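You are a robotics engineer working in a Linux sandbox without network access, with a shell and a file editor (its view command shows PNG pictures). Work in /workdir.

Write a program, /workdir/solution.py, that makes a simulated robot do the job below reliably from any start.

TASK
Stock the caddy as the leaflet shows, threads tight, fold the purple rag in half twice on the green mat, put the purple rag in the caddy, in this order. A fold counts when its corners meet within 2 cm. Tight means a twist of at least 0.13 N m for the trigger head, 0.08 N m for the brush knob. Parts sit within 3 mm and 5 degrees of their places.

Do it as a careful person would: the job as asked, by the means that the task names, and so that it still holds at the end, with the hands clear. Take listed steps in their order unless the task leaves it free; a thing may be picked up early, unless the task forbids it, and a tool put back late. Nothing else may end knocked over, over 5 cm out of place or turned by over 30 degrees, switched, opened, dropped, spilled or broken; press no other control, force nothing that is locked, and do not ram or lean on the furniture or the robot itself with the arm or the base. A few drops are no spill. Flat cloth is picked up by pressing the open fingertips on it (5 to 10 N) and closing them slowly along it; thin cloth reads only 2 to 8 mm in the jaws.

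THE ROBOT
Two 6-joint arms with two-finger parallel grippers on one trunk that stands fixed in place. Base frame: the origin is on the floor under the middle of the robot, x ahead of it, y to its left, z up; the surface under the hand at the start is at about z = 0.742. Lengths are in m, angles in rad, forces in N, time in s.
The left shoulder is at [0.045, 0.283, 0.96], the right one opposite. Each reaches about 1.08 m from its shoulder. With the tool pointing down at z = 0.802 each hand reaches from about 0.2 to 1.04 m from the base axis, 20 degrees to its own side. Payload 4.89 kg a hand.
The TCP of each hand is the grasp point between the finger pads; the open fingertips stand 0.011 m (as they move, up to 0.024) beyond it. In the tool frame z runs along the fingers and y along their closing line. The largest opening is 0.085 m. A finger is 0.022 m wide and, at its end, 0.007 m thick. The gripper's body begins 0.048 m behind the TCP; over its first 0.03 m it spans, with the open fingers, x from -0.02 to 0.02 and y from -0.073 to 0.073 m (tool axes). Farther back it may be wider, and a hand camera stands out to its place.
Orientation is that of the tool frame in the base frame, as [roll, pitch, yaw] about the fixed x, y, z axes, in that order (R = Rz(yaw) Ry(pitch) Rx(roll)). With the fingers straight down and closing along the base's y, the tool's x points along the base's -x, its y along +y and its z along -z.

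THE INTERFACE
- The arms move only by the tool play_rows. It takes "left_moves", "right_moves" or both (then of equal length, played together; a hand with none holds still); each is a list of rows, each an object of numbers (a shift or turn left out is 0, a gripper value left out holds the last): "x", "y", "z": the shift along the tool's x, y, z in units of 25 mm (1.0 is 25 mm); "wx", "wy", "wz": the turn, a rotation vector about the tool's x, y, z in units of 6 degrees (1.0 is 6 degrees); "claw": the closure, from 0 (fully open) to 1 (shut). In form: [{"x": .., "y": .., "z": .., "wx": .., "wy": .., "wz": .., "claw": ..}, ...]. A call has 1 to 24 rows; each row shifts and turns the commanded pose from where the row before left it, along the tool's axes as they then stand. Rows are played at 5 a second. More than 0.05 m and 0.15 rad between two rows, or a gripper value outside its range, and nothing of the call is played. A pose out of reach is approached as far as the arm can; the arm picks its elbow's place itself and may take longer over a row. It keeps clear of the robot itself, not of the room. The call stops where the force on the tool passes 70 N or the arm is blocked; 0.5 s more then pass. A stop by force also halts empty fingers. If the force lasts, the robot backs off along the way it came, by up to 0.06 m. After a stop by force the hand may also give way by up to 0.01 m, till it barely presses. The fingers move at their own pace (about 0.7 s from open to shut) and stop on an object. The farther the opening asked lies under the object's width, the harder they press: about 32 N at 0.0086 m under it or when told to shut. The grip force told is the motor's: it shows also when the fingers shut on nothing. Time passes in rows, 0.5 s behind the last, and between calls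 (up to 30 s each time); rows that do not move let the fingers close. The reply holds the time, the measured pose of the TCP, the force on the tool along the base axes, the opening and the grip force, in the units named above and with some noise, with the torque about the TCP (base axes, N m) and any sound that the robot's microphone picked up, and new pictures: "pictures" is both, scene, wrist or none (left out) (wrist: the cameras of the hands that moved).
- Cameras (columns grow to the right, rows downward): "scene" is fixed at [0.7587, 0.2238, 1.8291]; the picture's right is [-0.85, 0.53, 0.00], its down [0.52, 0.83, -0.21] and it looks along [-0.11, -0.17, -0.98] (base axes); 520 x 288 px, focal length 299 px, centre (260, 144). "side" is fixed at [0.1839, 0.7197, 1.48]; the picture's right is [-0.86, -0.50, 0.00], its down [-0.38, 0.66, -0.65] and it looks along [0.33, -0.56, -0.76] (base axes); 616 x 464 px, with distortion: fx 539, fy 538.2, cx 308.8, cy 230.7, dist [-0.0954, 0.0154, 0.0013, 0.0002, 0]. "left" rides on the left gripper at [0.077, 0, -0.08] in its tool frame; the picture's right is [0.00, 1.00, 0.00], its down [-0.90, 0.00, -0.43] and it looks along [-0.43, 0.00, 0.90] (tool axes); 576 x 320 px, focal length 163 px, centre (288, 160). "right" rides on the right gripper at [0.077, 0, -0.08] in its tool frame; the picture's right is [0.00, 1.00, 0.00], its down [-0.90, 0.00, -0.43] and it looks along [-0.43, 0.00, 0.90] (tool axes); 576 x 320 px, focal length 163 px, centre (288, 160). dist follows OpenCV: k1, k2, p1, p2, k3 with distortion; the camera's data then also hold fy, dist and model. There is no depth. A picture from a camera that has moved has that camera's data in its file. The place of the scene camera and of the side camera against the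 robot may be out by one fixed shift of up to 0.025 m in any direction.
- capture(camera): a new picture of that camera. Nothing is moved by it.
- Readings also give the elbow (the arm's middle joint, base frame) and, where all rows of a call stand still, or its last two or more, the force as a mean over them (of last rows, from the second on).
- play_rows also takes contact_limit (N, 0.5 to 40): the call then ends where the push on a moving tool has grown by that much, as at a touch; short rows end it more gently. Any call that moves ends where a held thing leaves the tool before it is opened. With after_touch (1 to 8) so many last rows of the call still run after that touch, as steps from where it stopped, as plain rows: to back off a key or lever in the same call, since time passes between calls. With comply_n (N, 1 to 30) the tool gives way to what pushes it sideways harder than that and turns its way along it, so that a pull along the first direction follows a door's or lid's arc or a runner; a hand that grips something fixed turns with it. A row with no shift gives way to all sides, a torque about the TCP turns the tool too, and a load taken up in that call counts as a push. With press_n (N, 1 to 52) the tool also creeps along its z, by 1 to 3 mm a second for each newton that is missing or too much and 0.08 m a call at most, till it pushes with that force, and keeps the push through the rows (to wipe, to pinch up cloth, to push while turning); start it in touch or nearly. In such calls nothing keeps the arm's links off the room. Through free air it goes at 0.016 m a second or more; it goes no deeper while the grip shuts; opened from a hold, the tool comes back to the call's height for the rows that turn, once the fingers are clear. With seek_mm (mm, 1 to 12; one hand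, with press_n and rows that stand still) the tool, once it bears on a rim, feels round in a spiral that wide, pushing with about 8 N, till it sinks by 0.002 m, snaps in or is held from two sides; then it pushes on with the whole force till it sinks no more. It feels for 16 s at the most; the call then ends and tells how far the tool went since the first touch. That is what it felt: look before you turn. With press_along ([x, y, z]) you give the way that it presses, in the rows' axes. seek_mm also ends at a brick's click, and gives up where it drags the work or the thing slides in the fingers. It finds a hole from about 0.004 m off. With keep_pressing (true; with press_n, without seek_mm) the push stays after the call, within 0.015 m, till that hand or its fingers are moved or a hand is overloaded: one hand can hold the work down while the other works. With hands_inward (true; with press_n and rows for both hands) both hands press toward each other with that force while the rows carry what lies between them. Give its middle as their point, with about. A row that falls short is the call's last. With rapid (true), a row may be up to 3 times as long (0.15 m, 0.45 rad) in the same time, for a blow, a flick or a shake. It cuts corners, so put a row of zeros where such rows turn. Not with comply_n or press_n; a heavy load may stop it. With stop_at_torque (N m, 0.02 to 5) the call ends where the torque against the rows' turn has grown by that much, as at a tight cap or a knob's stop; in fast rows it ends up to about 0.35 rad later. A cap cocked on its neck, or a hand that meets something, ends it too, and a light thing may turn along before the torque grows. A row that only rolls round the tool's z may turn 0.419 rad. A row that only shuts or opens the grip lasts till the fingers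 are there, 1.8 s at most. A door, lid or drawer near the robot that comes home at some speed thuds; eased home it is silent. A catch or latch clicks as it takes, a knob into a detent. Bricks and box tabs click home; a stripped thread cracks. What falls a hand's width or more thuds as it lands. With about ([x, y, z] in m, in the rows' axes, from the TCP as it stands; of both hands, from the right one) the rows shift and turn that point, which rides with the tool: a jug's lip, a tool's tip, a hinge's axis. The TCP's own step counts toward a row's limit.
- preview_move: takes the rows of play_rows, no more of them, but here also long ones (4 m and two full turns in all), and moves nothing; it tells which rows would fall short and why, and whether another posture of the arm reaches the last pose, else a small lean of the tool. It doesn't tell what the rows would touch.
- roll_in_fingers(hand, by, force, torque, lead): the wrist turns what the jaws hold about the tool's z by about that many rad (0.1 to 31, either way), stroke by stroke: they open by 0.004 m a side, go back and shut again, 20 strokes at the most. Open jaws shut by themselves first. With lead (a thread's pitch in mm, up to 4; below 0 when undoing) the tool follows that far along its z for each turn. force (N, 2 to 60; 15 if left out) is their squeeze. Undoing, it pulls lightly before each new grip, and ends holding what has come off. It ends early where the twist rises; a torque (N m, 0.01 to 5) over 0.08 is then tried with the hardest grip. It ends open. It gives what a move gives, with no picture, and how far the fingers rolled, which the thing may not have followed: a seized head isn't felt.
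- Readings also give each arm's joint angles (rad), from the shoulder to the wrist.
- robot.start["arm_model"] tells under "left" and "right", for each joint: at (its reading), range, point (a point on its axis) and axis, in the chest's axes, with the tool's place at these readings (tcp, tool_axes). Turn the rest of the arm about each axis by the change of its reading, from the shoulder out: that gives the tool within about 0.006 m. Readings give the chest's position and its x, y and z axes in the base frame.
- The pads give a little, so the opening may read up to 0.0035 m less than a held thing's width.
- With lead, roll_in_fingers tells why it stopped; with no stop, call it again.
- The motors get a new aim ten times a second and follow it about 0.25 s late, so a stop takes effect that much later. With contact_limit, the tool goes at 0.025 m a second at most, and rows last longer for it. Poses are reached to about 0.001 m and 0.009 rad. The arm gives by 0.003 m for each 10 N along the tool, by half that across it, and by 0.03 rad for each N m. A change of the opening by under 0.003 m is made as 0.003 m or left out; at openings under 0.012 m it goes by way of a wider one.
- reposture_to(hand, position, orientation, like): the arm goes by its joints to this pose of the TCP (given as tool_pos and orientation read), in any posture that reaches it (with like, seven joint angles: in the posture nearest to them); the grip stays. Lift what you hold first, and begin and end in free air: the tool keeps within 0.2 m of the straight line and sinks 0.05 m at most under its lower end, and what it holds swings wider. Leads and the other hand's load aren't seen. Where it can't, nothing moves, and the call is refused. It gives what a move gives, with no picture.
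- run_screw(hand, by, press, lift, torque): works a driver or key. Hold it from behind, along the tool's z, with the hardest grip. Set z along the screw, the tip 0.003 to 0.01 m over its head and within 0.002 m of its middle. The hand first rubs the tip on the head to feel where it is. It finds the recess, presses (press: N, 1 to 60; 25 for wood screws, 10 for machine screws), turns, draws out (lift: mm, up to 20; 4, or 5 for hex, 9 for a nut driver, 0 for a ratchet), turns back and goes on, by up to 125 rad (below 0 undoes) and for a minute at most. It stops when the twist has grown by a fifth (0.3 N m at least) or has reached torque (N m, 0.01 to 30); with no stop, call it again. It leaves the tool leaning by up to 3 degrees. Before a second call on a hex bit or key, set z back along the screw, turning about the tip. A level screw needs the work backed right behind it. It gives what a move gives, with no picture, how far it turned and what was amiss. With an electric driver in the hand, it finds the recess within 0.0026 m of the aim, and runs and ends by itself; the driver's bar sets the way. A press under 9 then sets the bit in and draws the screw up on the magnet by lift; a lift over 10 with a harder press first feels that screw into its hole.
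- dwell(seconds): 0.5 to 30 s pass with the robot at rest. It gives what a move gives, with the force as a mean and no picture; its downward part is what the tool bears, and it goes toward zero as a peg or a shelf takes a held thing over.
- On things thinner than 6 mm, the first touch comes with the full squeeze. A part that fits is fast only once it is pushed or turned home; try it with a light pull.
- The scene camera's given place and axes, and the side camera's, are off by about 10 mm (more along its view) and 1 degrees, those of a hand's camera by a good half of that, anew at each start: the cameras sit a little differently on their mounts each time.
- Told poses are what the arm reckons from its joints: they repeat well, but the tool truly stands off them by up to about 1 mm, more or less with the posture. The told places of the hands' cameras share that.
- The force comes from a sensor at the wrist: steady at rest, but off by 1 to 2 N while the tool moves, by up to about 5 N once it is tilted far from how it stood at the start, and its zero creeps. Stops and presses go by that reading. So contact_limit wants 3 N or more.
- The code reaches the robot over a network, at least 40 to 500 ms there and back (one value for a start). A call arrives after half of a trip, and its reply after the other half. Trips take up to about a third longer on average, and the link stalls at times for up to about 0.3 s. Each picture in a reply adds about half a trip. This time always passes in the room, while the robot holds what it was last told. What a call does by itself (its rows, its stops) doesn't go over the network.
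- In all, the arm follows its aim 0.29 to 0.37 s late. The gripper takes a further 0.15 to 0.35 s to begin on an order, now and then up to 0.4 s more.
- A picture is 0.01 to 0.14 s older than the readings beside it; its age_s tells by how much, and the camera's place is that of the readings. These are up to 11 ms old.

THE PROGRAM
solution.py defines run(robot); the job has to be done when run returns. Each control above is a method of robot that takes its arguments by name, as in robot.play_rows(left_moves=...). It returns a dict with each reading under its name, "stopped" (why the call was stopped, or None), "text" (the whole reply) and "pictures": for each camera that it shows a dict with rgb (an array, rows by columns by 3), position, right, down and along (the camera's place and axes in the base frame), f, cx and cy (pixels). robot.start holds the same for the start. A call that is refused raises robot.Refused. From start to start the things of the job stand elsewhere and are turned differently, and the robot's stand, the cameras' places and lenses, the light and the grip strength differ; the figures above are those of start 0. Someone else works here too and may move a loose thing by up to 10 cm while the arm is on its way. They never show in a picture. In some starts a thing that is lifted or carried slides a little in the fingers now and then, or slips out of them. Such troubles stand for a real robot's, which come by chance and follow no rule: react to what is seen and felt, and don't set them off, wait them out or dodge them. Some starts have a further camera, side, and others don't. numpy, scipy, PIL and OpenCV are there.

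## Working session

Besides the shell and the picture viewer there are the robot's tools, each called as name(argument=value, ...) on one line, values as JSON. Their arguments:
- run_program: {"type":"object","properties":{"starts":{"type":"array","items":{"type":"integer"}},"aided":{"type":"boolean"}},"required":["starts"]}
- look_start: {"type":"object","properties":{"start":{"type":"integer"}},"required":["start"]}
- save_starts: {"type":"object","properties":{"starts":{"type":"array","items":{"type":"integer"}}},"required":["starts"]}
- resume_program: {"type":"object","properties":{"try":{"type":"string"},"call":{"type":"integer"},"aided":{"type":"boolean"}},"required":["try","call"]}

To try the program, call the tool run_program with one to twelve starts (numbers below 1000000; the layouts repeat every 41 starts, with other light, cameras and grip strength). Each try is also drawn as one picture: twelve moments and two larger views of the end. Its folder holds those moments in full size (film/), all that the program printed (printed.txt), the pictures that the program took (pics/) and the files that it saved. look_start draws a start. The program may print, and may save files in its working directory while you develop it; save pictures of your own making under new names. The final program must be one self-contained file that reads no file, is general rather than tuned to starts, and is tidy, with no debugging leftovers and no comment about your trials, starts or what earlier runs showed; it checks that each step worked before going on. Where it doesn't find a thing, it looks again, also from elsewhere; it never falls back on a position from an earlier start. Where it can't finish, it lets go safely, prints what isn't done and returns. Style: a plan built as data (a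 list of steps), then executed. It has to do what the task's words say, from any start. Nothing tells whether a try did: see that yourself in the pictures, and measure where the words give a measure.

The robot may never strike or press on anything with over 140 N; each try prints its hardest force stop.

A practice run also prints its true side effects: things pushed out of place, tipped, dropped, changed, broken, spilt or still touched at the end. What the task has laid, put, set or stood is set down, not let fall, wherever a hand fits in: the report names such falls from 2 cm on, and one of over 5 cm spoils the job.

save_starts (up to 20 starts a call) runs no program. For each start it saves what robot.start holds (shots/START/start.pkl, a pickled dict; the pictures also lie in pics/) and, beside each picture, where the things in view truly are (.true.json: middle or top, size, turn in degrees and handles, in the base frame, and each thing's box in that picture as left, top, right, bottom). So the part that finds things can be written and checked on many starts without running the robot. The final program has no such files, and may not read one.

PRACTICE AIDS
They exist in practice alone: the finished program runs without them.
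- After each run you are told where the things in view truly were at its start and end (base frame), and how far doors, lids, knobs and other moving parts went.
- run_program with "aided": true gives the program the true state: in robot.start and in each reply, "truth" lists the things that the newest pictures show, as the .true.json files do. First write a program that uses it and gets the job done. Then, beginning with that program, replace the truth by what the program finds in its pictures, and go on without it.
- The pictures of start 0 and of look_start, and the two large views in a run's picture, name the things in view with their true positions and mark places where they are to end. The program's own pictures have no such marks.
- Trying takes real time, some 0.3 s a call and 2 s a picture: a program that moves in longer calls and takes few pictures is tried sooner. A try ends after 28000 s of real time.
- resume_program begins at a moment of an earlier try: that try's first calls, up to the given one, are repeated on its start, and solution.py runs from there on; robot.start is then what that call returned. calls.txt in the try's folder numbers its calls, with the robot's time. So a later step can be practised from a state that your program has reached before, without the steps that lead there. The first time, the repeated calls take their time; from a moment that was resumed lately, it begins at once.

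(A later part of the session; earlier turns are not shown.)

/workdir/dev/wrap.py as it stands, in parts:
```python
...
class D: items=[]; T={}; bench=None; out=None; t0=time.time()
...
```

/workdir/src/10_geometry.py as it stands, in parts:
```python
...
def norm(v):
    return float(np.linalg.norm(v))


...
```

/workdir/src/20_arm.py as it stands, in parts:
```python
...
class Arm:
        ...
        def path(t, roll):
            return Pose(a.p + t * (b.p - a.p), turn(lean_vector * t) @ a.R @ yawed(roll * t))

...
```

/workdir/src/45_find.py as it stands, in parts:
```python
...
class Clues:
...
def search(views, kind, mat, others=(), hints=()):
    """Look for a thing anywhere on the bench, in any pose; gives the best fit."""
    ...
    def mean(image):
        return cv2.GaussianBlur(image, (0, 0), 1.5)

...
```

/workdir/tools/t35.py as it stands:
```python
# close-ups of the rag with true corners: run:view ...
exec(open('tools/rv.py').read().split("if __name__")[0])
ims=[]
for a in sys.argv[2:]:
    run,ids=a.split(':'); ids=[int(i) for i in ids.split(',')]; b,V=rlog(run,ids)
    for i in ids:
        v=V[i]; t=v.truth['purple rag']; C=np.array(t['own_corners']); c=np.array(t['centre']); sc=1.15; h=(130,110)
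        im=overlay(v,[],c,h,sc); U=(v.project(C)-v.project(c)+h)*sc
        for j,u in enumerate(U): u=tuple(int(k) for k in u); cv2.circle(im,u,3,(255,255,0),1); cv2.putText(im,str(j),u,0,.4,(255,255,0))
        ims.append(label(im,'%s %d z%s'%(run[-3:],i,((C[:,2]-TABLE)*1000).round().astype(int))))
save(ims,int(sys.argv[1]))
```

```bash
cd /workdir; export OMP_NUM_THREADS=1 OPENBLAS_NUM_THREADS=1; cat tools/t42.py; python tools/t42.py '2[6-9]' 2; python tools/t42.py 30 2; python tools/t41.py '2[6-9]' 2; cat dev/x3.py
```

```text
# corners after each fold, in the fold's own axes (along, toward the robot / across), against the bottom one that stayed
import re,glob,sys,pickle,numpy as np
R={1:[],2:[]}
for f in sorted(glob.glob('runs/0%s_*/dev.txt'%sys.argv[1])):
    L=open(f).read().split('\n'); step=''; I=None; t1=None
    for i,l in enumerate(L):
        if '=====' in l: step=l.split('=====')[1]
        m=re.search(r' v(\d+) fold \[(.*?)\] (.*)',l)
        if not m or 'NONE' in l: continue
        n=1 if 'first' in step else 2; nxt=[k for k in L[i+1:i+9] if ' rag [' in k or 'TROUBLE' in k]
        if not nxt or 'TROUBLE' in nxt[0]: continue
        I=I or pickle.load(open(f.replace('dev.txt','log.pkl'),'rb'))['items']
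        A,B=(np.array(I[int(v)]['truth']['purple rag']['own_corners'])*1000 for v in (m[1],re.search(r' v(\d+)',nxt[0])[1]))
        t=np.array([float(x) for x in m[2].split()]); o=np.argsort(A@t)
        if n==1:
            t1=t; moved=list(o[:2]); s=np.cross(t,[0,0,1]); mv=sorted(o[:2],key=lambda j:-A[j]@s); st=sorted(o[2:],key=lambda j:-A[j]@s)
            r=[x for a,b,sg in zip(mv,st,(1,-1)) for x in ((B[a]-B[b])@t,(B[a]-B[b])@s*sg)]
        else:
            s=t1-t*(t1@t); s/=np.linalg.norm(s); s0,s1=sorted(o[2:],key=lambda j:j in moved); m0,m1=sorted(o[:2],key=lambda j:j in moved)
            r=[x for a in (s1,m1,m0) for x in ((B[a]-B[s0])@t,(B[a]-B[s0])@s)]+[np.linalg.norm((B[:,None]-B[None])[...,:2],axis=2).max()]
        if max(map(abs,r))<60: R[n].append(r)
        if str(n) in sys.argv[2]: print(n,f[6:8]+'_'+f[14:17],' '.join('%4d'%round(x) for x in r))
for n in R: print(n,'mean',np.mean(R[n],0).round(1),'sd',np.std(R[n],0).round(1),len(R[n]))
2 26_166   -8    3   -6   -2 -212   26  214
2 26_177   -2  -10    8  -13   -7   -4   17
2 26_180   -3    1   -2   -8 -210   27  212
2 26_184    1    4    2    0   -6   -1    9
2 26_194   -3    1   -1    4  -12    3   12
2 27_206   -1  -10   -1   -8  -13    2   17
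2 27_207    2    2    4    3   -5   -2   10
2 27_228   -3    5   -3    5  -14    5   15
2 27_230   -5   -1 -276   -3 -278   -8  278
2 27_230   -6    0    5    0   -9    0   14
2 27_235   -4    2   -8    2  -13   -2   13
2 27_243   -3    3    3   -1   -5   -1    8
2 29_173    0  -10    3   -2   -8    3   15
2 29_186   -9    1   -8   -2  -34    3   35
2 29_207   -4   -8   -4   -3  -15   -1   15
2 29_221    4  -13    1   -2   -7    0   17
2 29_246   -6    2   -7   -6 -215   27  217
2 29_246   -8    1    3    2  -15   -2   18
2 29_253    0  -12    1   -7   -9    2   17
2 29_256    0    1    7   -1   -2    2    9
2 29_261    2  -19   -1  -12  -12   -6   19
2 29_266  -14    4   -2   -4  -31    4   31
2 29_266    2   -6    2   -8   -6    4   14
2 29_273   -5    2    1    4   -5    7    9
2 29_280   -3    0   -1   -4  -38    1   38
2 29_280   -9   -5    0   -2  -18    4   19
1 mean [-4.1 -1.8 -1.8 -3.2] sd [5.6 4.3 5.4 3.9] 27
2 mean [ -2.9  -3.    0.5  -2.2 -13.    0.9  17. ] sd [4.3 6.6 3.9 4.8 9.5 3.  7.8] 22
2 30_305   -2   17    7   13   -7   -5   23
2 30_320    1   15   16   18    1    8   24
1 mean [-19.4   5.8 -15.5  -8.5] sd [34.7 25.9 33.1 24.4] 4
2 mean [-0.5 16.1 11.9 15.2 -3.2  1.6 23.4] sd [1.9 1.  4.4 2.4 3.9 6.4 0.6] 2
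2 26_166 x0.57 ln0 [11, 15] 5.9/4.6 d-14,4 v99 top35 [213 207 7 9 11 205] z[5 13 14 9]
2 26_177 x0.50 ln0 [10, 10] 6.4/4.8 d-12,4 v111 top45 [12 18 17 10 15 18] z[6 13 19 3]
2 26_180 x0.64 ln0 [9, 18] 7.5/4.9 d-13,6 v107 top40 [211 211 9 14 17 208] z[2 8 17 16]
2 26_184 x0.57 ln0 [12, 12] 7.9/4.9 d-12,4 v97 top26 [19 11 5 8 10 13] z[2 20 12 9]
2 26_194 x0.56 ln0 [9, 11] 7.5/5.0 d-12,4 v91 top27 [17 11 6 5 9 12] z[4 17 13 8]
2 27_206 x0.56 ln9 [10, 11] 8.1/4.2 d-12,4 v31 top36 [4 16 17 10 18 11] z[9 13 17 5]
2 27_207 x0.54 ln9 [10, 13] 8.5/3.1 d-12,6 v32 top27 [17 12 4 6 11 13] z[2 19 12 8]
2 27_228 x0.57 ln9 [4, 5] 8.1/3.4 d-12,2 v34 top32 [7 13 23 7 17 12] z[6 13 20 2]
2 27_230 x0.57 ln9 [7, 8] 28.4/2.2 d-12,4 v34 top14 [278 7 271 7 276 273] z[3 2 7 9]
2 27_230 x0.57 ln9 [7, 7] 8.9/2.9 d-18,2 v44 top30 [24 17 14 7 13 19] z[2 25 15 6]
2 27_235 x0.54 ln9 [14, 14] 7.1/2.8 d-16,6 v29 top29 [22 9 5 8 13 14] z[2 20 13 9]
2 27_243 x0.54 ln9 [10, 14] 8.0/3.3 d-10,2 v65 top28 [15 9 7 9 10 7] z[2 17 12 11]
2 29_173 x0.62 ln9 [8, 11] 8.5/3.5 d-10,4 v26 top35 [10 16 22 10 22 10] z[6 12 23 2]
2 29_186 x0.55 ln9 [5, 11] 8.8/4.8 d-6,2 v34 top43 [37 27 4 12 13 26] z[5 19 16 13]
2 29_207 x0.52 ln9 [9, 9] 8.5/4.0 d-14,7 v24 top35 [25 15 9 9 11 22] z[5 26 16 8]
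2 29_221 x0.63 ln9 [10, 14] 9.3/2.7 d-10,3 v44 top33 [12 9 15 14 19 10] z[7 12 16 2]
2 29_246 x0.54 ln9 [5, 10] 6.4/3.2 d-10,4 v24 top34 [217 211 9 11 17 210] z[4 12 19 14]
2 29_246 x0.55 ln7 [5, 9] 9.7/3.7 d-24,4 v52 top33 [23 18 15 9 16 15] z[2 20 18 7]
2 29_253 x0.55 ln9 [10, 12] 7.9/3.4 d-10,4 v28 top36 [9 14 19 12 21 13] z[7 15 20 3]
2 29_256 x0.55 ln9 [6, 13] 8.3/3.7 d-8,2 v24 top31 [18 11 8 6 13 12] z[4 22 15 10]
2 29_261 x0.56 ln9 [16, 19] 9.7/3.6 d-12,6 v30 top42 [9 16 20 19 25 12] z[8 14 25 10]
2 29_266 x0.55 ln9 [7, 9] 7.2/5.1 d-6,4 v24 top43 [33 30 16 14 10 19] z[5 17 15 8]
2 29_266 x0.56 ln9 [7, 11] 9.9/3.4 d-12,4 v49 top35 [17 16 6 6 11 18] z[5 21 13 7]
2 29_273 x0.55 ln9 [9, 12] 6.3/4.1 d-8,4 v24 top28 [22 10 8 9 13 13] z[4 25 17 12]
2 29_280 x0.55 ln9 [6, 13] 4.1/4.0 d-10,2 v24 top51 [41 37 4 13 15 35] z[2 18 17 15]
2 29_280 x0.56 ln7 [4, 18] 8.4/4.3 d-27,6 v59 top41 [12 10 20 25 11 16] z[2 9 13 19]


def corner_state():
    C=np.array(D.T['purple rag']['own_corners']); d=C[:,None]-C[None]
    return np.linalg.norm(d[...,:2],axis=2).max()*1000,np.linalg.norm(d,axis=2).max()*1000,np.sort((C[:,2]-TABLE)*1000).round().astype(int).tolist(),C
VARIANTS='ABCDE'
def trial_ways(bench,rag,v,middle,spin=np.eye(3)):
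    front,edge=(rag.axis(t) for t,_ in bench.folds); c=rag.corner(edge,front)
    if v in 'CD':
        d={'C':0.032,'D':0.043}[v]; g=unit(edge+front); s=c-d*g
        taking=[tips(s-b*g+h*UP,g) for b,h in ((0,0),(0.035,0.12),(0.08,0.23))]
        end=middle+(0.098-d)*spin@g
        return taking,[Pose(end-b*spin@g+h*UP,spin@taking[-1].R) for b,h in ((0.155,0.22),(0.155,0.16),(0.1,0.11),(0,0.014))],0.083
    s=c-0.03*front-0.026*edge
    taking=[tips(s-b*edge+h*UP,-front,UP+l*edge) for b,h,l in ((0,0,0),(0.03,0.1,0.21),(0.06,0.19,0.21))]
    end=middle+spin@((0.037 if v=='A' else 0.03)*edge+0.043*front)
    return taking,[Pose(end-b*spin@edge+h*UP,spin@taking[-1].R) for b,h in ((0.11,0.19),(0.11,0.125),(0.07,0.09),(0,0.016))],0.063
def sweep(arm,goal,edge,rise,force=12):
    arm.move(goal.raised(0.024),goal.raised(-0.008),step=0.004,contact_limit=4)
    down=(-arm.pose.R[2]).tolist(); arm.rest(2,press_n=force,press_along=down)
    P=arm.pose; o0=arm.opening; sg=np.sign(P.R[:,1]@edge); pivot=P([0,-sg*(o0/2+0.0035),finger_reach(o0)])
    t0=math.asin(-sg*P.R[2,1]); axis=np.cross(UP,edge); ops=np.linspace(o0,0,2+int(o0/0.0055))[1:]; poses=[]
    for o in (*ops,0,0):
        o=max(o,0.012); t=min(0.44,math.asin(0.011/(o+0.007))) if rise else t0
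        R=turn(axis*(max(t,t0)-t0))@P.R; poses.append(Pose(pivot-R@[0,-sg*(o/2+0.0035),finger_reach(o)],R))
    rows=[dict(r,claw=float(1-o/FULL_OPENING)) for r,o in zip(arm.rows(poses),(*ops,0,0))]
    if not arm.play(rows,press_n=force,press_along=down): arm.set_opening(0)
    trace('pinch',arm,goal)
def trial(bench,rag,v,real=False):
    global BITE_DIP
    body=bench.body; room=ClothRoom(bench); BITE_DIP={'A':0,'B':0.0025,'E':0.0025}.get(v,0); rated=[]
    front,edge=(rag.axis(t) for t,_ in bench.folds)
    if real: targets=[(bench.things[caddy].pose(PLAN[-1].middle),yawed(bench.things[caddy].pose.yaw+q*math.pi/2-bearing(edge))) for q in range(4)]
    else: targets=[(D.home,np.eye(3))]
    for arm,(m,spin),tw in itertools.product(body.arms,targets,HALF_TURNS):
        a,b,op=trial_ways(bench,rag,v,m,spin)
        g=room.gestures(arm,a,op,[tw],0 if v in 'CD' else 4)+room.gestures(arm,b,0.05,[tw])
        if len(g)==2:
            gap=min(next(room.gaps(p,0.05))[2:].min() for p in g[1].poses)
            rated.append((awkwardness(g)+0.05*abs(arm.kin.solve(g[0].poses[0])[1]-arm.kin.solve(g[1].poses[0])[1])-20*min(gap,0.03),g))
    BITE_DIP=0.0035
    if not rated: trace('TRIAL',v,'NOWAY'); return
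    taking,laying_in=min(rated,key=lambda r:r[0])[1]; arm=taking.arm; h0,s0,z0,C0=corner_state(); goal=taking.poses[0]
    body.park(body.other(arm)); arm.set_opening(op); arm.travel(goal.raised(0.03))
    if v in 'BE': sweep(arm,goal,edge,v=='E')
    else: gather(arm,goal,{'A':12,'C':7,'D':10}[v])
    w=arm.opening*1000; dz=(arm.pose.p[2]-goal.p[2])*1000
    try:
        arm.load=Load('rag',0.0006); perform(body,[taking],1); w2=arm.opening*1000; arm.load.hang=0.15
        arm.look(); hang=corner_state()
        if real: arm.travel(arm.kin.pulled_in(arm.aloft(laying_in.poses[0])))
        perform(body,[laying_in]); release(body,[arm],0.05)
    except Trouble as t:
        trace('TRIAL',v,'w %.1f dz %.1f LOST'%(w,dz),t); arm.load=None; release(body,[arm],0.05); return
    if real: PLAN[-1].holds_rag(bench); rag=bench.rag
    else: rag=look_at_rag(bench,4)
    h1,s1,z1,C1=corner_state()
    trace('TRIAL',v+'R'*real,arm.side[0],'w %.1f %.1f dz %.1f | before %.0f hang %.0f after %.0f/%.0f'%(w,w2,dz,h0,hang[1],h1,s1),z1,'off',((rag.middle-(targets[0][0]))[:2]*1000).round(),'span',(rag.spans(edge)*1000).round().ravel())
    if (real or D.n%2) and h1<25:
        c=C1.mean(0)*[1,1,0]+UP*TABLE; c=c+0.014*unit((rag.middle-c)*[1,1,0]); g=min((room.together({a:[tips(c+0.012*UP,unit(rag.middle-c))]},0.0,ANY_TURN) for a in body.arms),key=awkwardness)
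        if g:
            arm=g[0].arm; body.park(body.other(arm)); arm.set_opening(0); arm.travel(g[0].poses[0].raised(0.03)); arm.move(g[0].poses[0].raised(-0.008),step=0.004,contact_limit=5); arm.rest(3)
            arm.move(arm.pose.raised(0.12)); arm.rest(5); arm.look(); h2,s2,z2,_=corner_state(); trace('PAT %.0f/%.0f -> %.0f/%.0f'%(h1,s1,h2,s2),z1,z2)
def dev_plan(bench):
    globals()['CAP']=1750
    if main_carry(bench,[PLAN[0],Clear()]): return []
    D.n=int(bench.mat.p[0]*1e5)%5; ready=False
    while time.time()-D.t0<1600:
        try:
            if not ready:
                if time.time()-D.t0>1250: break
                bench.troubles.clear()
                if main_carry(bench,CLOTH[:3]): break
                ready=True; D.home=bench.rag.middle
            rag=look_at_rag(bench,4)
            if corner_state()[0]>26 or not 0.016<rag.area<0.027: ready=False; continue
            last=time.time()-D.t0>1400; D.n+=1
            trial(bench,rag,VARIANTS[D.n%5],last)
            if last: break
        except Trouble as t:
            trace('TROUBLE',t); free_hands(bench)
    return []
```

```bash
cd /workdir; export OMP_NUM_THREADS=1 OPENBLAS_NUM_THREADS=1; grep -h "TRIAL\|PAT" runs/029*/dev.txt | sed 's/^ *[0-9]* #[0-9]* v[0-9]* //; s/  */ /g' | cut -c1-140 | sort | head -40; python tools/t35.py 4 030_start320:151,156,158,159,160,161,162 030_start305:88,93,95,96,97 2>&1 | tail -3; awk '/===== put the rag/{f=1} f' runs/030_start320/dev.txt | cut -c1-150
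```

```text
PAT 15/24 -> 16/18 [7, 12, 13, 30] [7, 12, 14, 23]
PAT 17/24 -> 20/22 [14, 17, 29, 33] [2, 5, 10, 13]
PAT 18/22 -> 19/23 [2, 2, 9, 16] [2, 2, 8, 16]
PAT 18/24 -> 18/24 [7, 10, 15, 27] [6, 9, 12, 24]
PAT 22/26 -> 25/27 [5, 11, 22, 26] [2, 5, 11, 14]
TRIAL A r w 11.2 9.5 dz 9.6 | before 16 hang 213 after 93/93 [2, 3, 3, 9] off [ 3. -10.] span [180. 154. 102. 152.]
TRIAL A r w 11.7 10.4 dz 6.1 | before 24 hang 44 after 33/34 [2, 6, 11, 19] off [-6. 9.] span [118. 132. 152. 154.]
TRIAL A r w 13.0 11.2 dz 9.7 | before 15 hang 34 after 18/22 [2, 2, 9, 16] off [-2. -3.] span [141. 141. 141. 154.]
TRIAL AR l w 8.1 8.1 dz 8.2 | before 17 hang 230 after 138/138 [7, 7, 11, 22] off [-11. -14.] span [157. 168. 139. 181.]
TRIAL B l w 11.5 10.5 dz 8.1 | before 15 hang 37 after 25/33 [2, 7, 13, 23] off [-6. -0.] span [139. 132. 154. 152.]
TRIAL B l w 14.0 10.8 dz 8.1 | before 19 hang 43 after 18/24 [7, 10, 15, 27] off [-9. -4.] span [136. 142. 151. 159.]
TRIAL BR r w 13.3 11.5 dz 8.4 | before 19 hang 37 after 33/38 [7, 13, 17, 27] off [-5. -7.] span [152. 162. 146. 166.]
TRIAL BR r w 16.7 14.7 dz 7.0 | before 18 hang 40 after 15/24 [7, 12, 13, 30] off [-15. -13.] span [153. 145. 142. 157.]
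TRIAL C l w 9.5 9.2 dz 0.2 | before 25 hang 32 after 18/28 [2, 8, 19, 26] off [11. -5.] span [120. 131. 153. 151.]
TRIAL C r w 10.8 10.8 dz 4.0 | before 18 hang 18 after 30/33 [13, 20, 24, 26] off [16. 7.] span [135. 132. 142. 159.]
TRIAL C r w 9.6 9.1 dz 0.2 | before 9 hang 28 after 14/21 [7, 10, 21, 25] off [16. 4.] span [129. 136. 146. 154.]
TRIAL D l w 12.5 12.0 dz 2.2 | before 18 hang 22 after 22/26 [5, 11, 22, 26] off [-1. -4.] span [107. 128. 151. 154.]
TRIAL D r w 10.7 10.4 dz 7.6 | before 9 hang 227 after 176/176 [10, 11, 12, 19] off [23. -7.] span [217. 93. 133. 146.]
TRIAL D r w 13.5 13.5 dz 2.5 | before 14 hang 23 after 17/24 [14, 17, 29, 33] off [2. 1.] span [118. 128. 142. 156.]
TRIAL E l w 12.0 11.7 dz 3.2 | before 20 hang 31 after 24/27 [3, 8, 16, 16] off [-5. 4.] span [120. 129. 150. 155.]
TRIAL E l w 9.5 8.5 dz 3.4 | before 15 hang 41 after 16/23 [2, 4, 6, 18] off [-7. -1.] span [139. 136. 147. 157.]
TRIAL E l w 9.7 8.6 dz 4.5 | before 17 hang 36 after 15/23 [2, 8, 12, 19] off [ -3. -12.] span [143. 142. 147. 153.]
TRIAL E r w 12.5 10.7 dz 4.5 | before 25 hang 32 after 28/28 [2, 6, 10, 11] off [-4. 5.] span [122. 128. 150. 153.]
1634 #730 v152 ===== put the rag in the caddy
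1648 #736 v155   found caddy n3 merit 0.62 [0.729 0.108 0.766] tilt 0 err [0.1 0.5] yaw -0.3
1648 #736 v155 rag [ 0.57  -0.158] area 0.0225 open 0.28 top 40 d01,12,23,30,02,13 [19, 17, 19, 15, 26, 19] cz [ 2. 19. 13.  1.]
1654 #739 v157 rag [ 0.571 -0.156] area 0.0222 open 0.28 top 40 d01,12,23,30,02,13 [19, 17, 19, 15, 26, 19] cz [ 2. 19. 13.  1.]
1654 #739 v157     measures [150. 146. 154. 152.] [140. 154.] 0.981
1654 #739 v157 stow right tw0 lean9 c0.0 at [ 0.524 -0.101] right tw0 lean12 c0.0 at [0.626 0.066]
1671 #744 v157   pinch right w 10.9 dz 5.3 [ 0.   4.1 11.1]
1677 #747 v158   check caddy n1 merit 0.48 score 0.60/873 gap 0.1 [-0.   0.1  0. ] err [0.1 0.7] yaw -0.3
1677 #747 v158   check caddy n1 merit 0.48 score 0.60/873 gap 0.2 [-0.   0.2  0. ] err [0.1 0.7] yaw -0.3
1677 #747 v158   check caddy n1 merit 0.36 score 0.29/993 gap 1.7 [ 1.4 -1.  -0. ] err [2.4 7. ] yaw -180.0
1677 #747 v158   check caddy n1 merit 0.40 score 0.38/951 gap 0.5 [ 0.1 -0.1  0. ] err [0.2 0.6] yaw -180.0
1677 #747 v158   check caddy n1 merit 0.40 score 0.38/951 gap 0.3 [ 0.1 -0.1  0. ] err [0.2 0.6] yaw 179.9
1677 #747 v158   found caddy n1 merit 0.48 [0.729 0.108 0.766] tilt 0 err [0.1 0.7] yaw -0.3
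1698 #756 v161   found caddy n3 merit 0.60 [0.729 0.107 0.766] tilt 0 err [-0.5  0.1] yaw -0.2
1698 #756 v161 rag [0.674 0.114] area 0.0230 open 0.26 top 41 d01,12,23,30,02,13 [25, 22, 11, 31, 41, 14] cz [ 7. 19.  7.  7.]
1698 #756 v161     measures [121. 161. 165. 166.] [142. 142.] 0.983
1715 #762 v162 patted
1720 #763 v162 END real 2770 cpu 158
```

View /workdir/view/a.png

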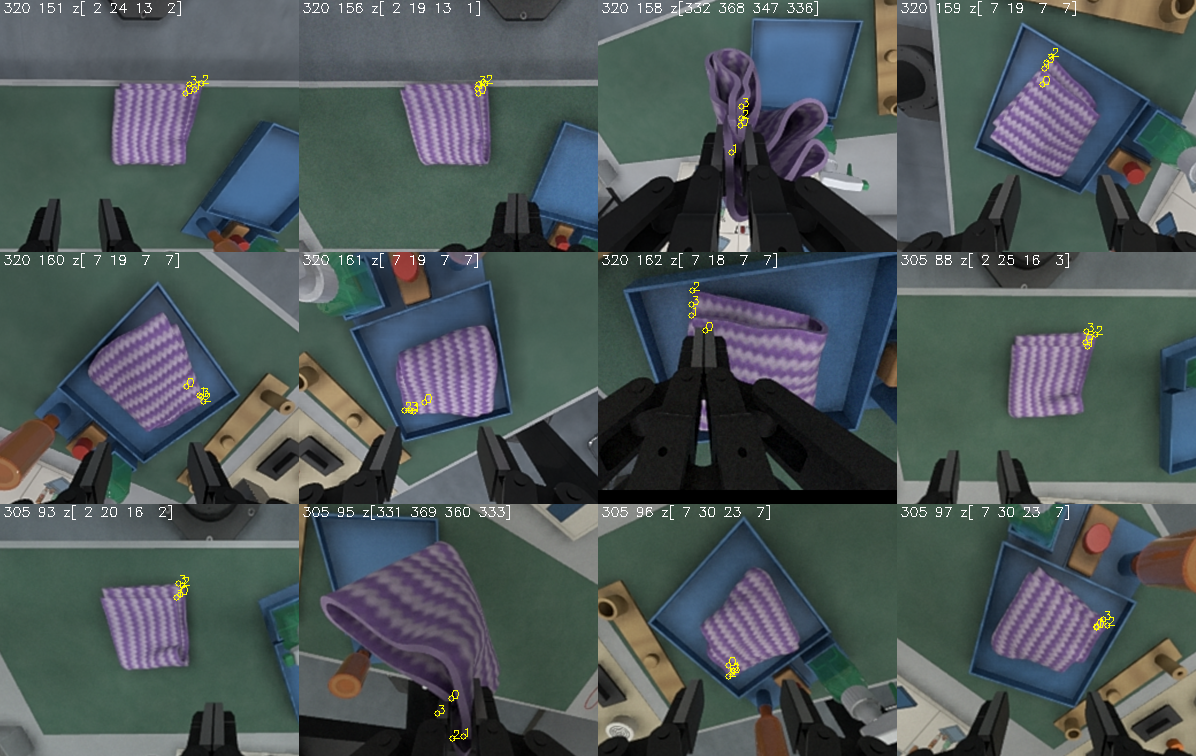

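```bash
cd /workdir; export OMP_NUM_THREADS=1 OPENBLAS_NUM_THREADS=1; cat > tools/t48.py <<'E'
# corners before and after each stow, along the open edge's direction and along the front, against the bottom one
import re,glob,sys,pickle,numpy as np,os
def frame(t,ids):
    C=np.array(t['own_corners'])*1000; m=np.array(t['centre'])*1000; d=(C.mean(0)-m)[:2]; d/=np.linalg.norm(d); return C[:,:2],d
for f in sorted(glob.glob('runs/0%s_*/dev.txt'%sys.argv[1])):
    if not os.path.exists(f.replace('dev.txt','log.pkl')): continue
    L=open(f).read().split('\n'); I=None; step=''; ids=None; last=None
    for i,l in enumerate(L):
        if '=====' in l: step=l.split('=====')[1]
        m=re.search(r' v(\d+) fold \[(.*?)\] (.*)',l)
        if m and 'NONE' not in l:
            I=I or pickle.load(open(f.replace('dev.txt','log.pkl'),'rb'))['items']
            A=np.array(I[int(m[1])]['truth']['purple rag']['own_corners']); t=np.array([float(x) for x in m[2].split()]); o=np.argsort(A@t)
            if 'first' in step: moved=list(o[:2]); t1=t
            else: ids=[*sorted(o[2:],key=lambda j:j in moved),*sorted(o[:2],key=lambda j:j not in moved)]; hand=np.sign(np.cross(t1,t)[2])
        v=re.search(r' v(\d+)',l)
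        if ' rag [' in l: last=int(v[1])
        if ids is None: continue
        k=None
        if re.search(r' pinch ',l) and ('put the rag' in step or any('TRIAL' in x for x in L[i+1:i+14]) and not any(' fold [' in x or ' drag' in x or 'spread' in x for x in L[i-2:i+3])):
            nx=[x for x in L[i+1:i+25] if ' rag [' in x]; tr=[x for x in L[i+1:i+25] if 'TRIAL' in x]
            if not nx: continue
            out=[]
            for w in (last,int(re.search(r' v(\d+)',nx[0])[1])):
                C,d=frame(I[w]['truth']['purple rag'],ids); a=hand*np.pi/4; R=np.array([[np.cos(a),-np.sin(a)],[np.sin(a),np.cos(a)]])
                e,fr=R@d,R.T@d; D=C[ids[1:]]-C[ids[0]]
                out.append('%4d%4d%4d /%4d%4d%4d =%3d'%(*(D@e).round(),*(D@fr).round(),np.linalg.norm(C[:,None]-C[None],axis=2).max()))
            print((tr[0].split('TRIAL ')[1].split()[0] if tr else 'S').ljust(2),f[6:8]+'_'+f[14:17],re.search(r'w \S+ dz \S+',l)[0].ljust(14),'  ->  '.join(out))
E
python tools/t48.py '[23][06789]' | sort
```

```text
A  29_173 w 11.2 dz 9.6     8  12   6 /   4   7  15 = 16  ->    90  92  91 / -21 -13  -3 = 92
A  29_253 w 13.0 dz 9.7    14  14   6 /   2   6  14 = 15  ->    15  16  11 /   2   8  13 = 18
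A  29_256 w 11.7 dz 6.1     2   1 -13 /   4  12  20 = 24  ->    -2   0 -17 /   6  18  28 = 32
AR 29_221 w 8.1 dz 8.2      2   1  -7 / -13  -2   1 = 17  ->   134 132 131 / -35 -21 -17 =138
B  29_207 w 11.5 dz 8.1    -4  -4 -15 /  -7  -2   0 = 15  ->    -4  -8 -21 /  -4   1  14 = 25
B  29_261 w 14.0 dz 8.1     1  -1 -12 / -19 -12  -5 = 19  ->     1   0  -8 / -18 -15  -4 = 18
BR 29_246 w 16.7 dz 7.0    -8   3 -15 /   1   2  -1 = 18  ->    -1   9  -7 /   4   3   2 = 15
BR 29_253 w 13.3 dz 8.4    16  17  11 /   3  10  14 = 19  ->    29  30  27 /   8  11  19 = 32
C  29_207 w 9.5 dz 0.2     -4  -8 -21 /  -4   1  14 = 25  ->    -1  -2 -13 /  -6  -1   7 = 18
C  29_256 w 9.6 dz 0.2      0   7  -2 /   1  -1   2 =  9  ->     4   2  -6 /  -1   7   8 = 13
C  29_261 w 10.8 dz 4.0     2  -1  -9 / -18 -16  -3 = 18  ->    -5 -18 -23 /  -3   6  19 = 30
D  29_207 w 12.5 dz 2.2    -1  -2 -13 /  -6  -1   7 = 18  ->     3   2 -12 / -10  -6   6 = 21
D  29_256 w 13.5 dz 2.5     4   2  -6 /  -1   7   8 = 13  ->     3   1  -8 /  -1  11  11 = 17
D  29_273 w 10.7 dz 7.6    -5   1  -5 /   2   4   7 =  8  ->   165 176 174 /   7   7   6 =176
E  29_173 w 9.5 dz 3.4      0   3  -8 / -10  -2   3 = 15  ->     8  12   6 /   4   7  15 = 16
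E  29_207 w 12.5 dz 4.5     3   0 -14 / -11  -5   8 = 25  ->    -1  -3 -21 /  -9  -7  11 = 27
E  29_253 w 9.7 dz 4.5     -1   1  -9 / -12  -7   2 = 16  ->    14  14   6 /   2   6  14 = 15
E  29_256 w 12.0 dz 3.2     4   2 -10 /  -1  11  14 = 20  ->     2   1 -13 /   4  12  20 = 24
S  26_184 w 8.9 dz 7.4      1   2  -6 /   4   0  -1 =  8  ->    23  22  20 /   6   2   3 = 24
S  26_194 w 12.5 dz 7.5    -3  -1 -12 /   1   4   4 = 12  ->     1  -1 -10 /   2   8  11 = 15
S  27_207 w 9.2 dz 8.2      2   4  -5 /   2   3  -2 = 10  ->    21  22  18 /  -5  -6  -6 = 22
S  27_228 w 9.6 dz 7.9     -3  -3 -14 /   5   5   6 = 14  ->     2   3  -3 /   5  10  11 = 11
S  27_235 w 9.2 dz 7.2     -4  -8 -13 /   2   3  -1 = 13  ->     1  -3  -8 /   1   5   6 = 10
S  30_305 w 11.2 dz 5.9    -2   8  -5 /  17  14  -4 = 21  ->    -1   5 -11 /  16  13   1 = 19
S  30_320 w 10.9 dz 5.3     2  17   3 /  15  17   9 = 24  ->    26  37  19 /  17  18  13 = 41
```

```bash
cd /workdir; export OMP_NUM_THREADS=1 OPENBLAS_NUM_THREADS=1; cat > tools/t49.py <<'E'
# what the outline says of a fold, against the true offsets
import re,glob,sys,pickle,numpy as np,os
rows=[]
for f in sorted(glob.glob('runs/0%s_*/dev.txt'%sys.argv[1])):
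    if not os.path.exists(f.replace('dev.txt','log.pkl')): continue
    L=open(f).read().split('\n'); step=''; I=None; t1=None
    for i,l in enumerate(L):
        if '=====' in l: step=l.split('=====')[1]
        m=re.search(r' v(\d+) fold \[(.*?)\] (.*)',l)
        if not m or 'NONE' in l: continue
        n=1 if 'first' in step else 2; nxt=[j for j in range(i+1,min(len(L),i+9)) if ' rag [' in L[j] or 'TROUBLE' in L[j]]
        if not nxt or 'TROUBLE' in L[nxt[0]] or 'measures' not in L[nxt[0]+1]: continue
        I=I or pickle.load(open(f.replace('dev.txt','log.pkl'),'rb'))['items']
        A,B=(np.array(I[int(v)]['truth']['purple rag']['own_corners'])*1000 for v in (m[1],re.search(r' v(\d+)',L[nxt[0]])[1]))
        sp,sz=([float(x) for x in g.split()] for g in re.findall(r'\[(.*?)\]',L[nxt[0]+1])); ex=np.array(sp)-np.repeat(sz,2)
        t=np.array([float(x) for x in m[2].split()]); o=np.argsort(A@t)
        if n==1:
            t1=t; moved=list(o[:2]); s=np.cross([0,0,1],t); mv=sorted(o[:2],key=lambda j:-A[j]@s); st=sorted(o[2:],key=lambda j:-A[j]@s)
            r=[(B[a]-B[b])@t for a,b in zip(mv,st)]+[(B[a]-B[b])@s for a,b in zip(mv,st)]; key=max(np.hypot(r[0],r[2]),np.hypot(r[1],r[3]))
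        else:
            s=t1-t*(t1@t); s/=np.linalg.norm(s); s0,s1=sorted(o[2:],key=lambda j:j in moved); m0,m1=sorted(o[:2],key=lambda j:j in moved)
            r=[(B[a]-B[s0])@u for u in (t,s) for a in (s1,m1,m0)]; key=np.linalg.norm((B[:,None]-B[None])[...,:2],axis=2).max()
        rows.append((n,key,f[6:8]+'_'+f[14:17],' '.join('%4d'%round(x) for x in r),'| ex',' '.join('%3d'%x for x in ex),'| L',*map(int,sz)))
for r in sorted(rows):
    if str(r[0]) in sys.argv[2]: print(r[0],'%3d'%r[1],*r[2:])
E
python tools/t49.py '[23][0679]' 12 | awk '$2<45 || $1==2'
```

```text
1   3 29_186   -3   -3    0    1 | ex   4   3   0   0 | L 147 280
1   3 29_246   -3    2    0    3 | ex  -1  -1   6   6 | L 149 270
1   3 29_256   -2   -2   -3    0 | ex   1   1   2   3 | L 148 274
1   4 27_228   -2    3   -2    3 | ex  -1   1   2   4 | L 149 276
1   4 27_235    2   -1   -4    4 | ex   2   0   0   0 | L 148 278
1   4 29_280   -4   -1   -2    1 | ex   3   2   6   7 | L 146 271
1   4 26_194    2   -2   -1    4 | ex   2   0   3  -1 | L 150 279
1   4 26_180    4   -3   -3    2 | ex   5   0   1   1 | L 146 276
1   5 29_246    5    1   -2    4 | ex   1  -1   0   0 | L 149 276
1   6 27_230    5   -1   -3    6 | ex  -1   1   0  -2 | L 149 276
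1   6 27_243    2    1   -4    6 | ex   7   5   6   4 | L 143 272
1   7 26_166   -2    1    0    7 | ex  -1   1   4   4 | L 149 274
1   7 27_207    6    0   -4   -2 | ex   2   0   1  -1 | L 148 277
1   7 26_184    4    2   -6   -4 | ex   5  -1   5   3 | L 149 276
1   8 29_266   -5    1    1    8 | ex  -1   1   8   4 | L 147 274
1   9 29_273   -1   -1   -9    6 | ex   3  -1   2   5 | L 149 274
1   9 29_207   -7   -8    0    5 | ex   1   1   3   1 | L 149 278
1   9 29_177    9   -2   -4    2 | ex  24   6   6  -4 | L 144 272
1  10 29_280   -3   -6   -1    8 | ex  -2   3   1   2 | L 139 295
1  10 27_206   -9  -10   -2    1 | ex   0   0   0   4 | L 150 278
1  10 29_173   -6  -10   -2    1 | ex   1   3   1   5 | L 149 275
1  10 26_177   -9  -10   -2    2 | ex  -1  -1   2   2 | L 151 278
1  10 29_266  -10   -7   -4   -2 | ex   0  -2   2   2 | L 150 278
1  12 29_253   -8  -12   -4    0 | ex  -2   2  -1   3 | L 150 277
1  13 29_221   -2  -13   -2   -3 | ex  -2   3  -1   9 | L 150 276
1  14 30_320   14   14   -5   -3 | ex   4   4   6   4 | L 150 274
1  19 30_305   19   16   -2   -1 | ex   8   7   6   9 | L 148 273
1  19 29_261  -13  -19   -3   -2 | ex   1   7   0   2 | L 149 278
1  20 27_218    1  -11  -20  -13 | ex  -4  -2  19   5 | L 149 277
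2   8 27_243   -3    3   -5    3   -1   -1 | ex   0   0   1   3 | L 138 149
2   8 26_184    1    2   -6    4    0   -1 | ex   2  -2   0   2 | L 140 150
2   8 29_273   -5    1   -5    2    4    7 | ex  -1  -1  -1   1 | L 139 151
2   9 29_256    0    7   -2    1   -1    2 | ex   1   0   1   4 | L 139 150
2  10 27_207    2    4   -5    2    3   -2 | ex   2  -4  -1  -1 | L 140 151
2  12 26_194   -3   -1  -12    1    4    3 | ex   1  -1   1   2 | L 140 150
2  13 27_235   -4   -8  -13    2    2   -2 | ex  -2  -1  -3   2 | L 139 150
2  14 27_230   -6    5   -9    0    0    0 | ex   1  -1  -4  -2 | L 139 150
2  14 29_266    2    2   -6   -6   -8    4 | ex  -1  -3   0   4 | L 141 150
2  14 27_228   -3   -3  -14    5    5    5 | ex   1  -3   0   4 | L 139 149
2  15 29_207   -4   -4  -15   -8   -3   -1 | ex   0   1   0   1 | L 140 150
2  15 29_173    0    3   -8  -10   -2    3 | ex   1  -5   1   5 | L 139 149
2  16 29_253    0    1   -9  -12   -7    2 | ex   1  -1   1  -1 | L 139 151
2  16 27_206   -1   -1  -13  -10   -8    2 | ex   0   2   1   3 | L 140 151
2  17 29_221    4    1   -7  -13   -2    0 | ex   3   2   2   2 | L 140 151
2  17 26_177   -2    8   -7  -10  -13   -4 | ex   2  -2  -3   3 | L 140 151
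2  18 29_246   -8    3  -15    1    2   -2 | ex   8  -2   1   0 | L 138 148
2  19 29_261    2   -1  -12  -19  -12   -6 | ex   0  -2   0   5 | L 140 153
2  19 29_280   -9    0  -18   -5   -2    4 | ex   7   1  -1   2 | L 148 139
2  22 30_305   -2    7   -7   17   13   -5 | ex   5  -3  -6  -4 | L 139 156
2  24 30_320    1   16    1   15   18    8 | ex  10   4   0  -2 | L 140 154
2  31 29_266  -14   -2  -31    4   -4    4 | ex  11   2   0   0 | L 140 148
2  34 29_186   -9   -8  -34    1   -2    3 | ex  10   6  -3  -4 | L 140 150
2  38 29_280   -3   -1  -38    0   -4    1 | ex  13   5  -3  -2 | L 139 148
```

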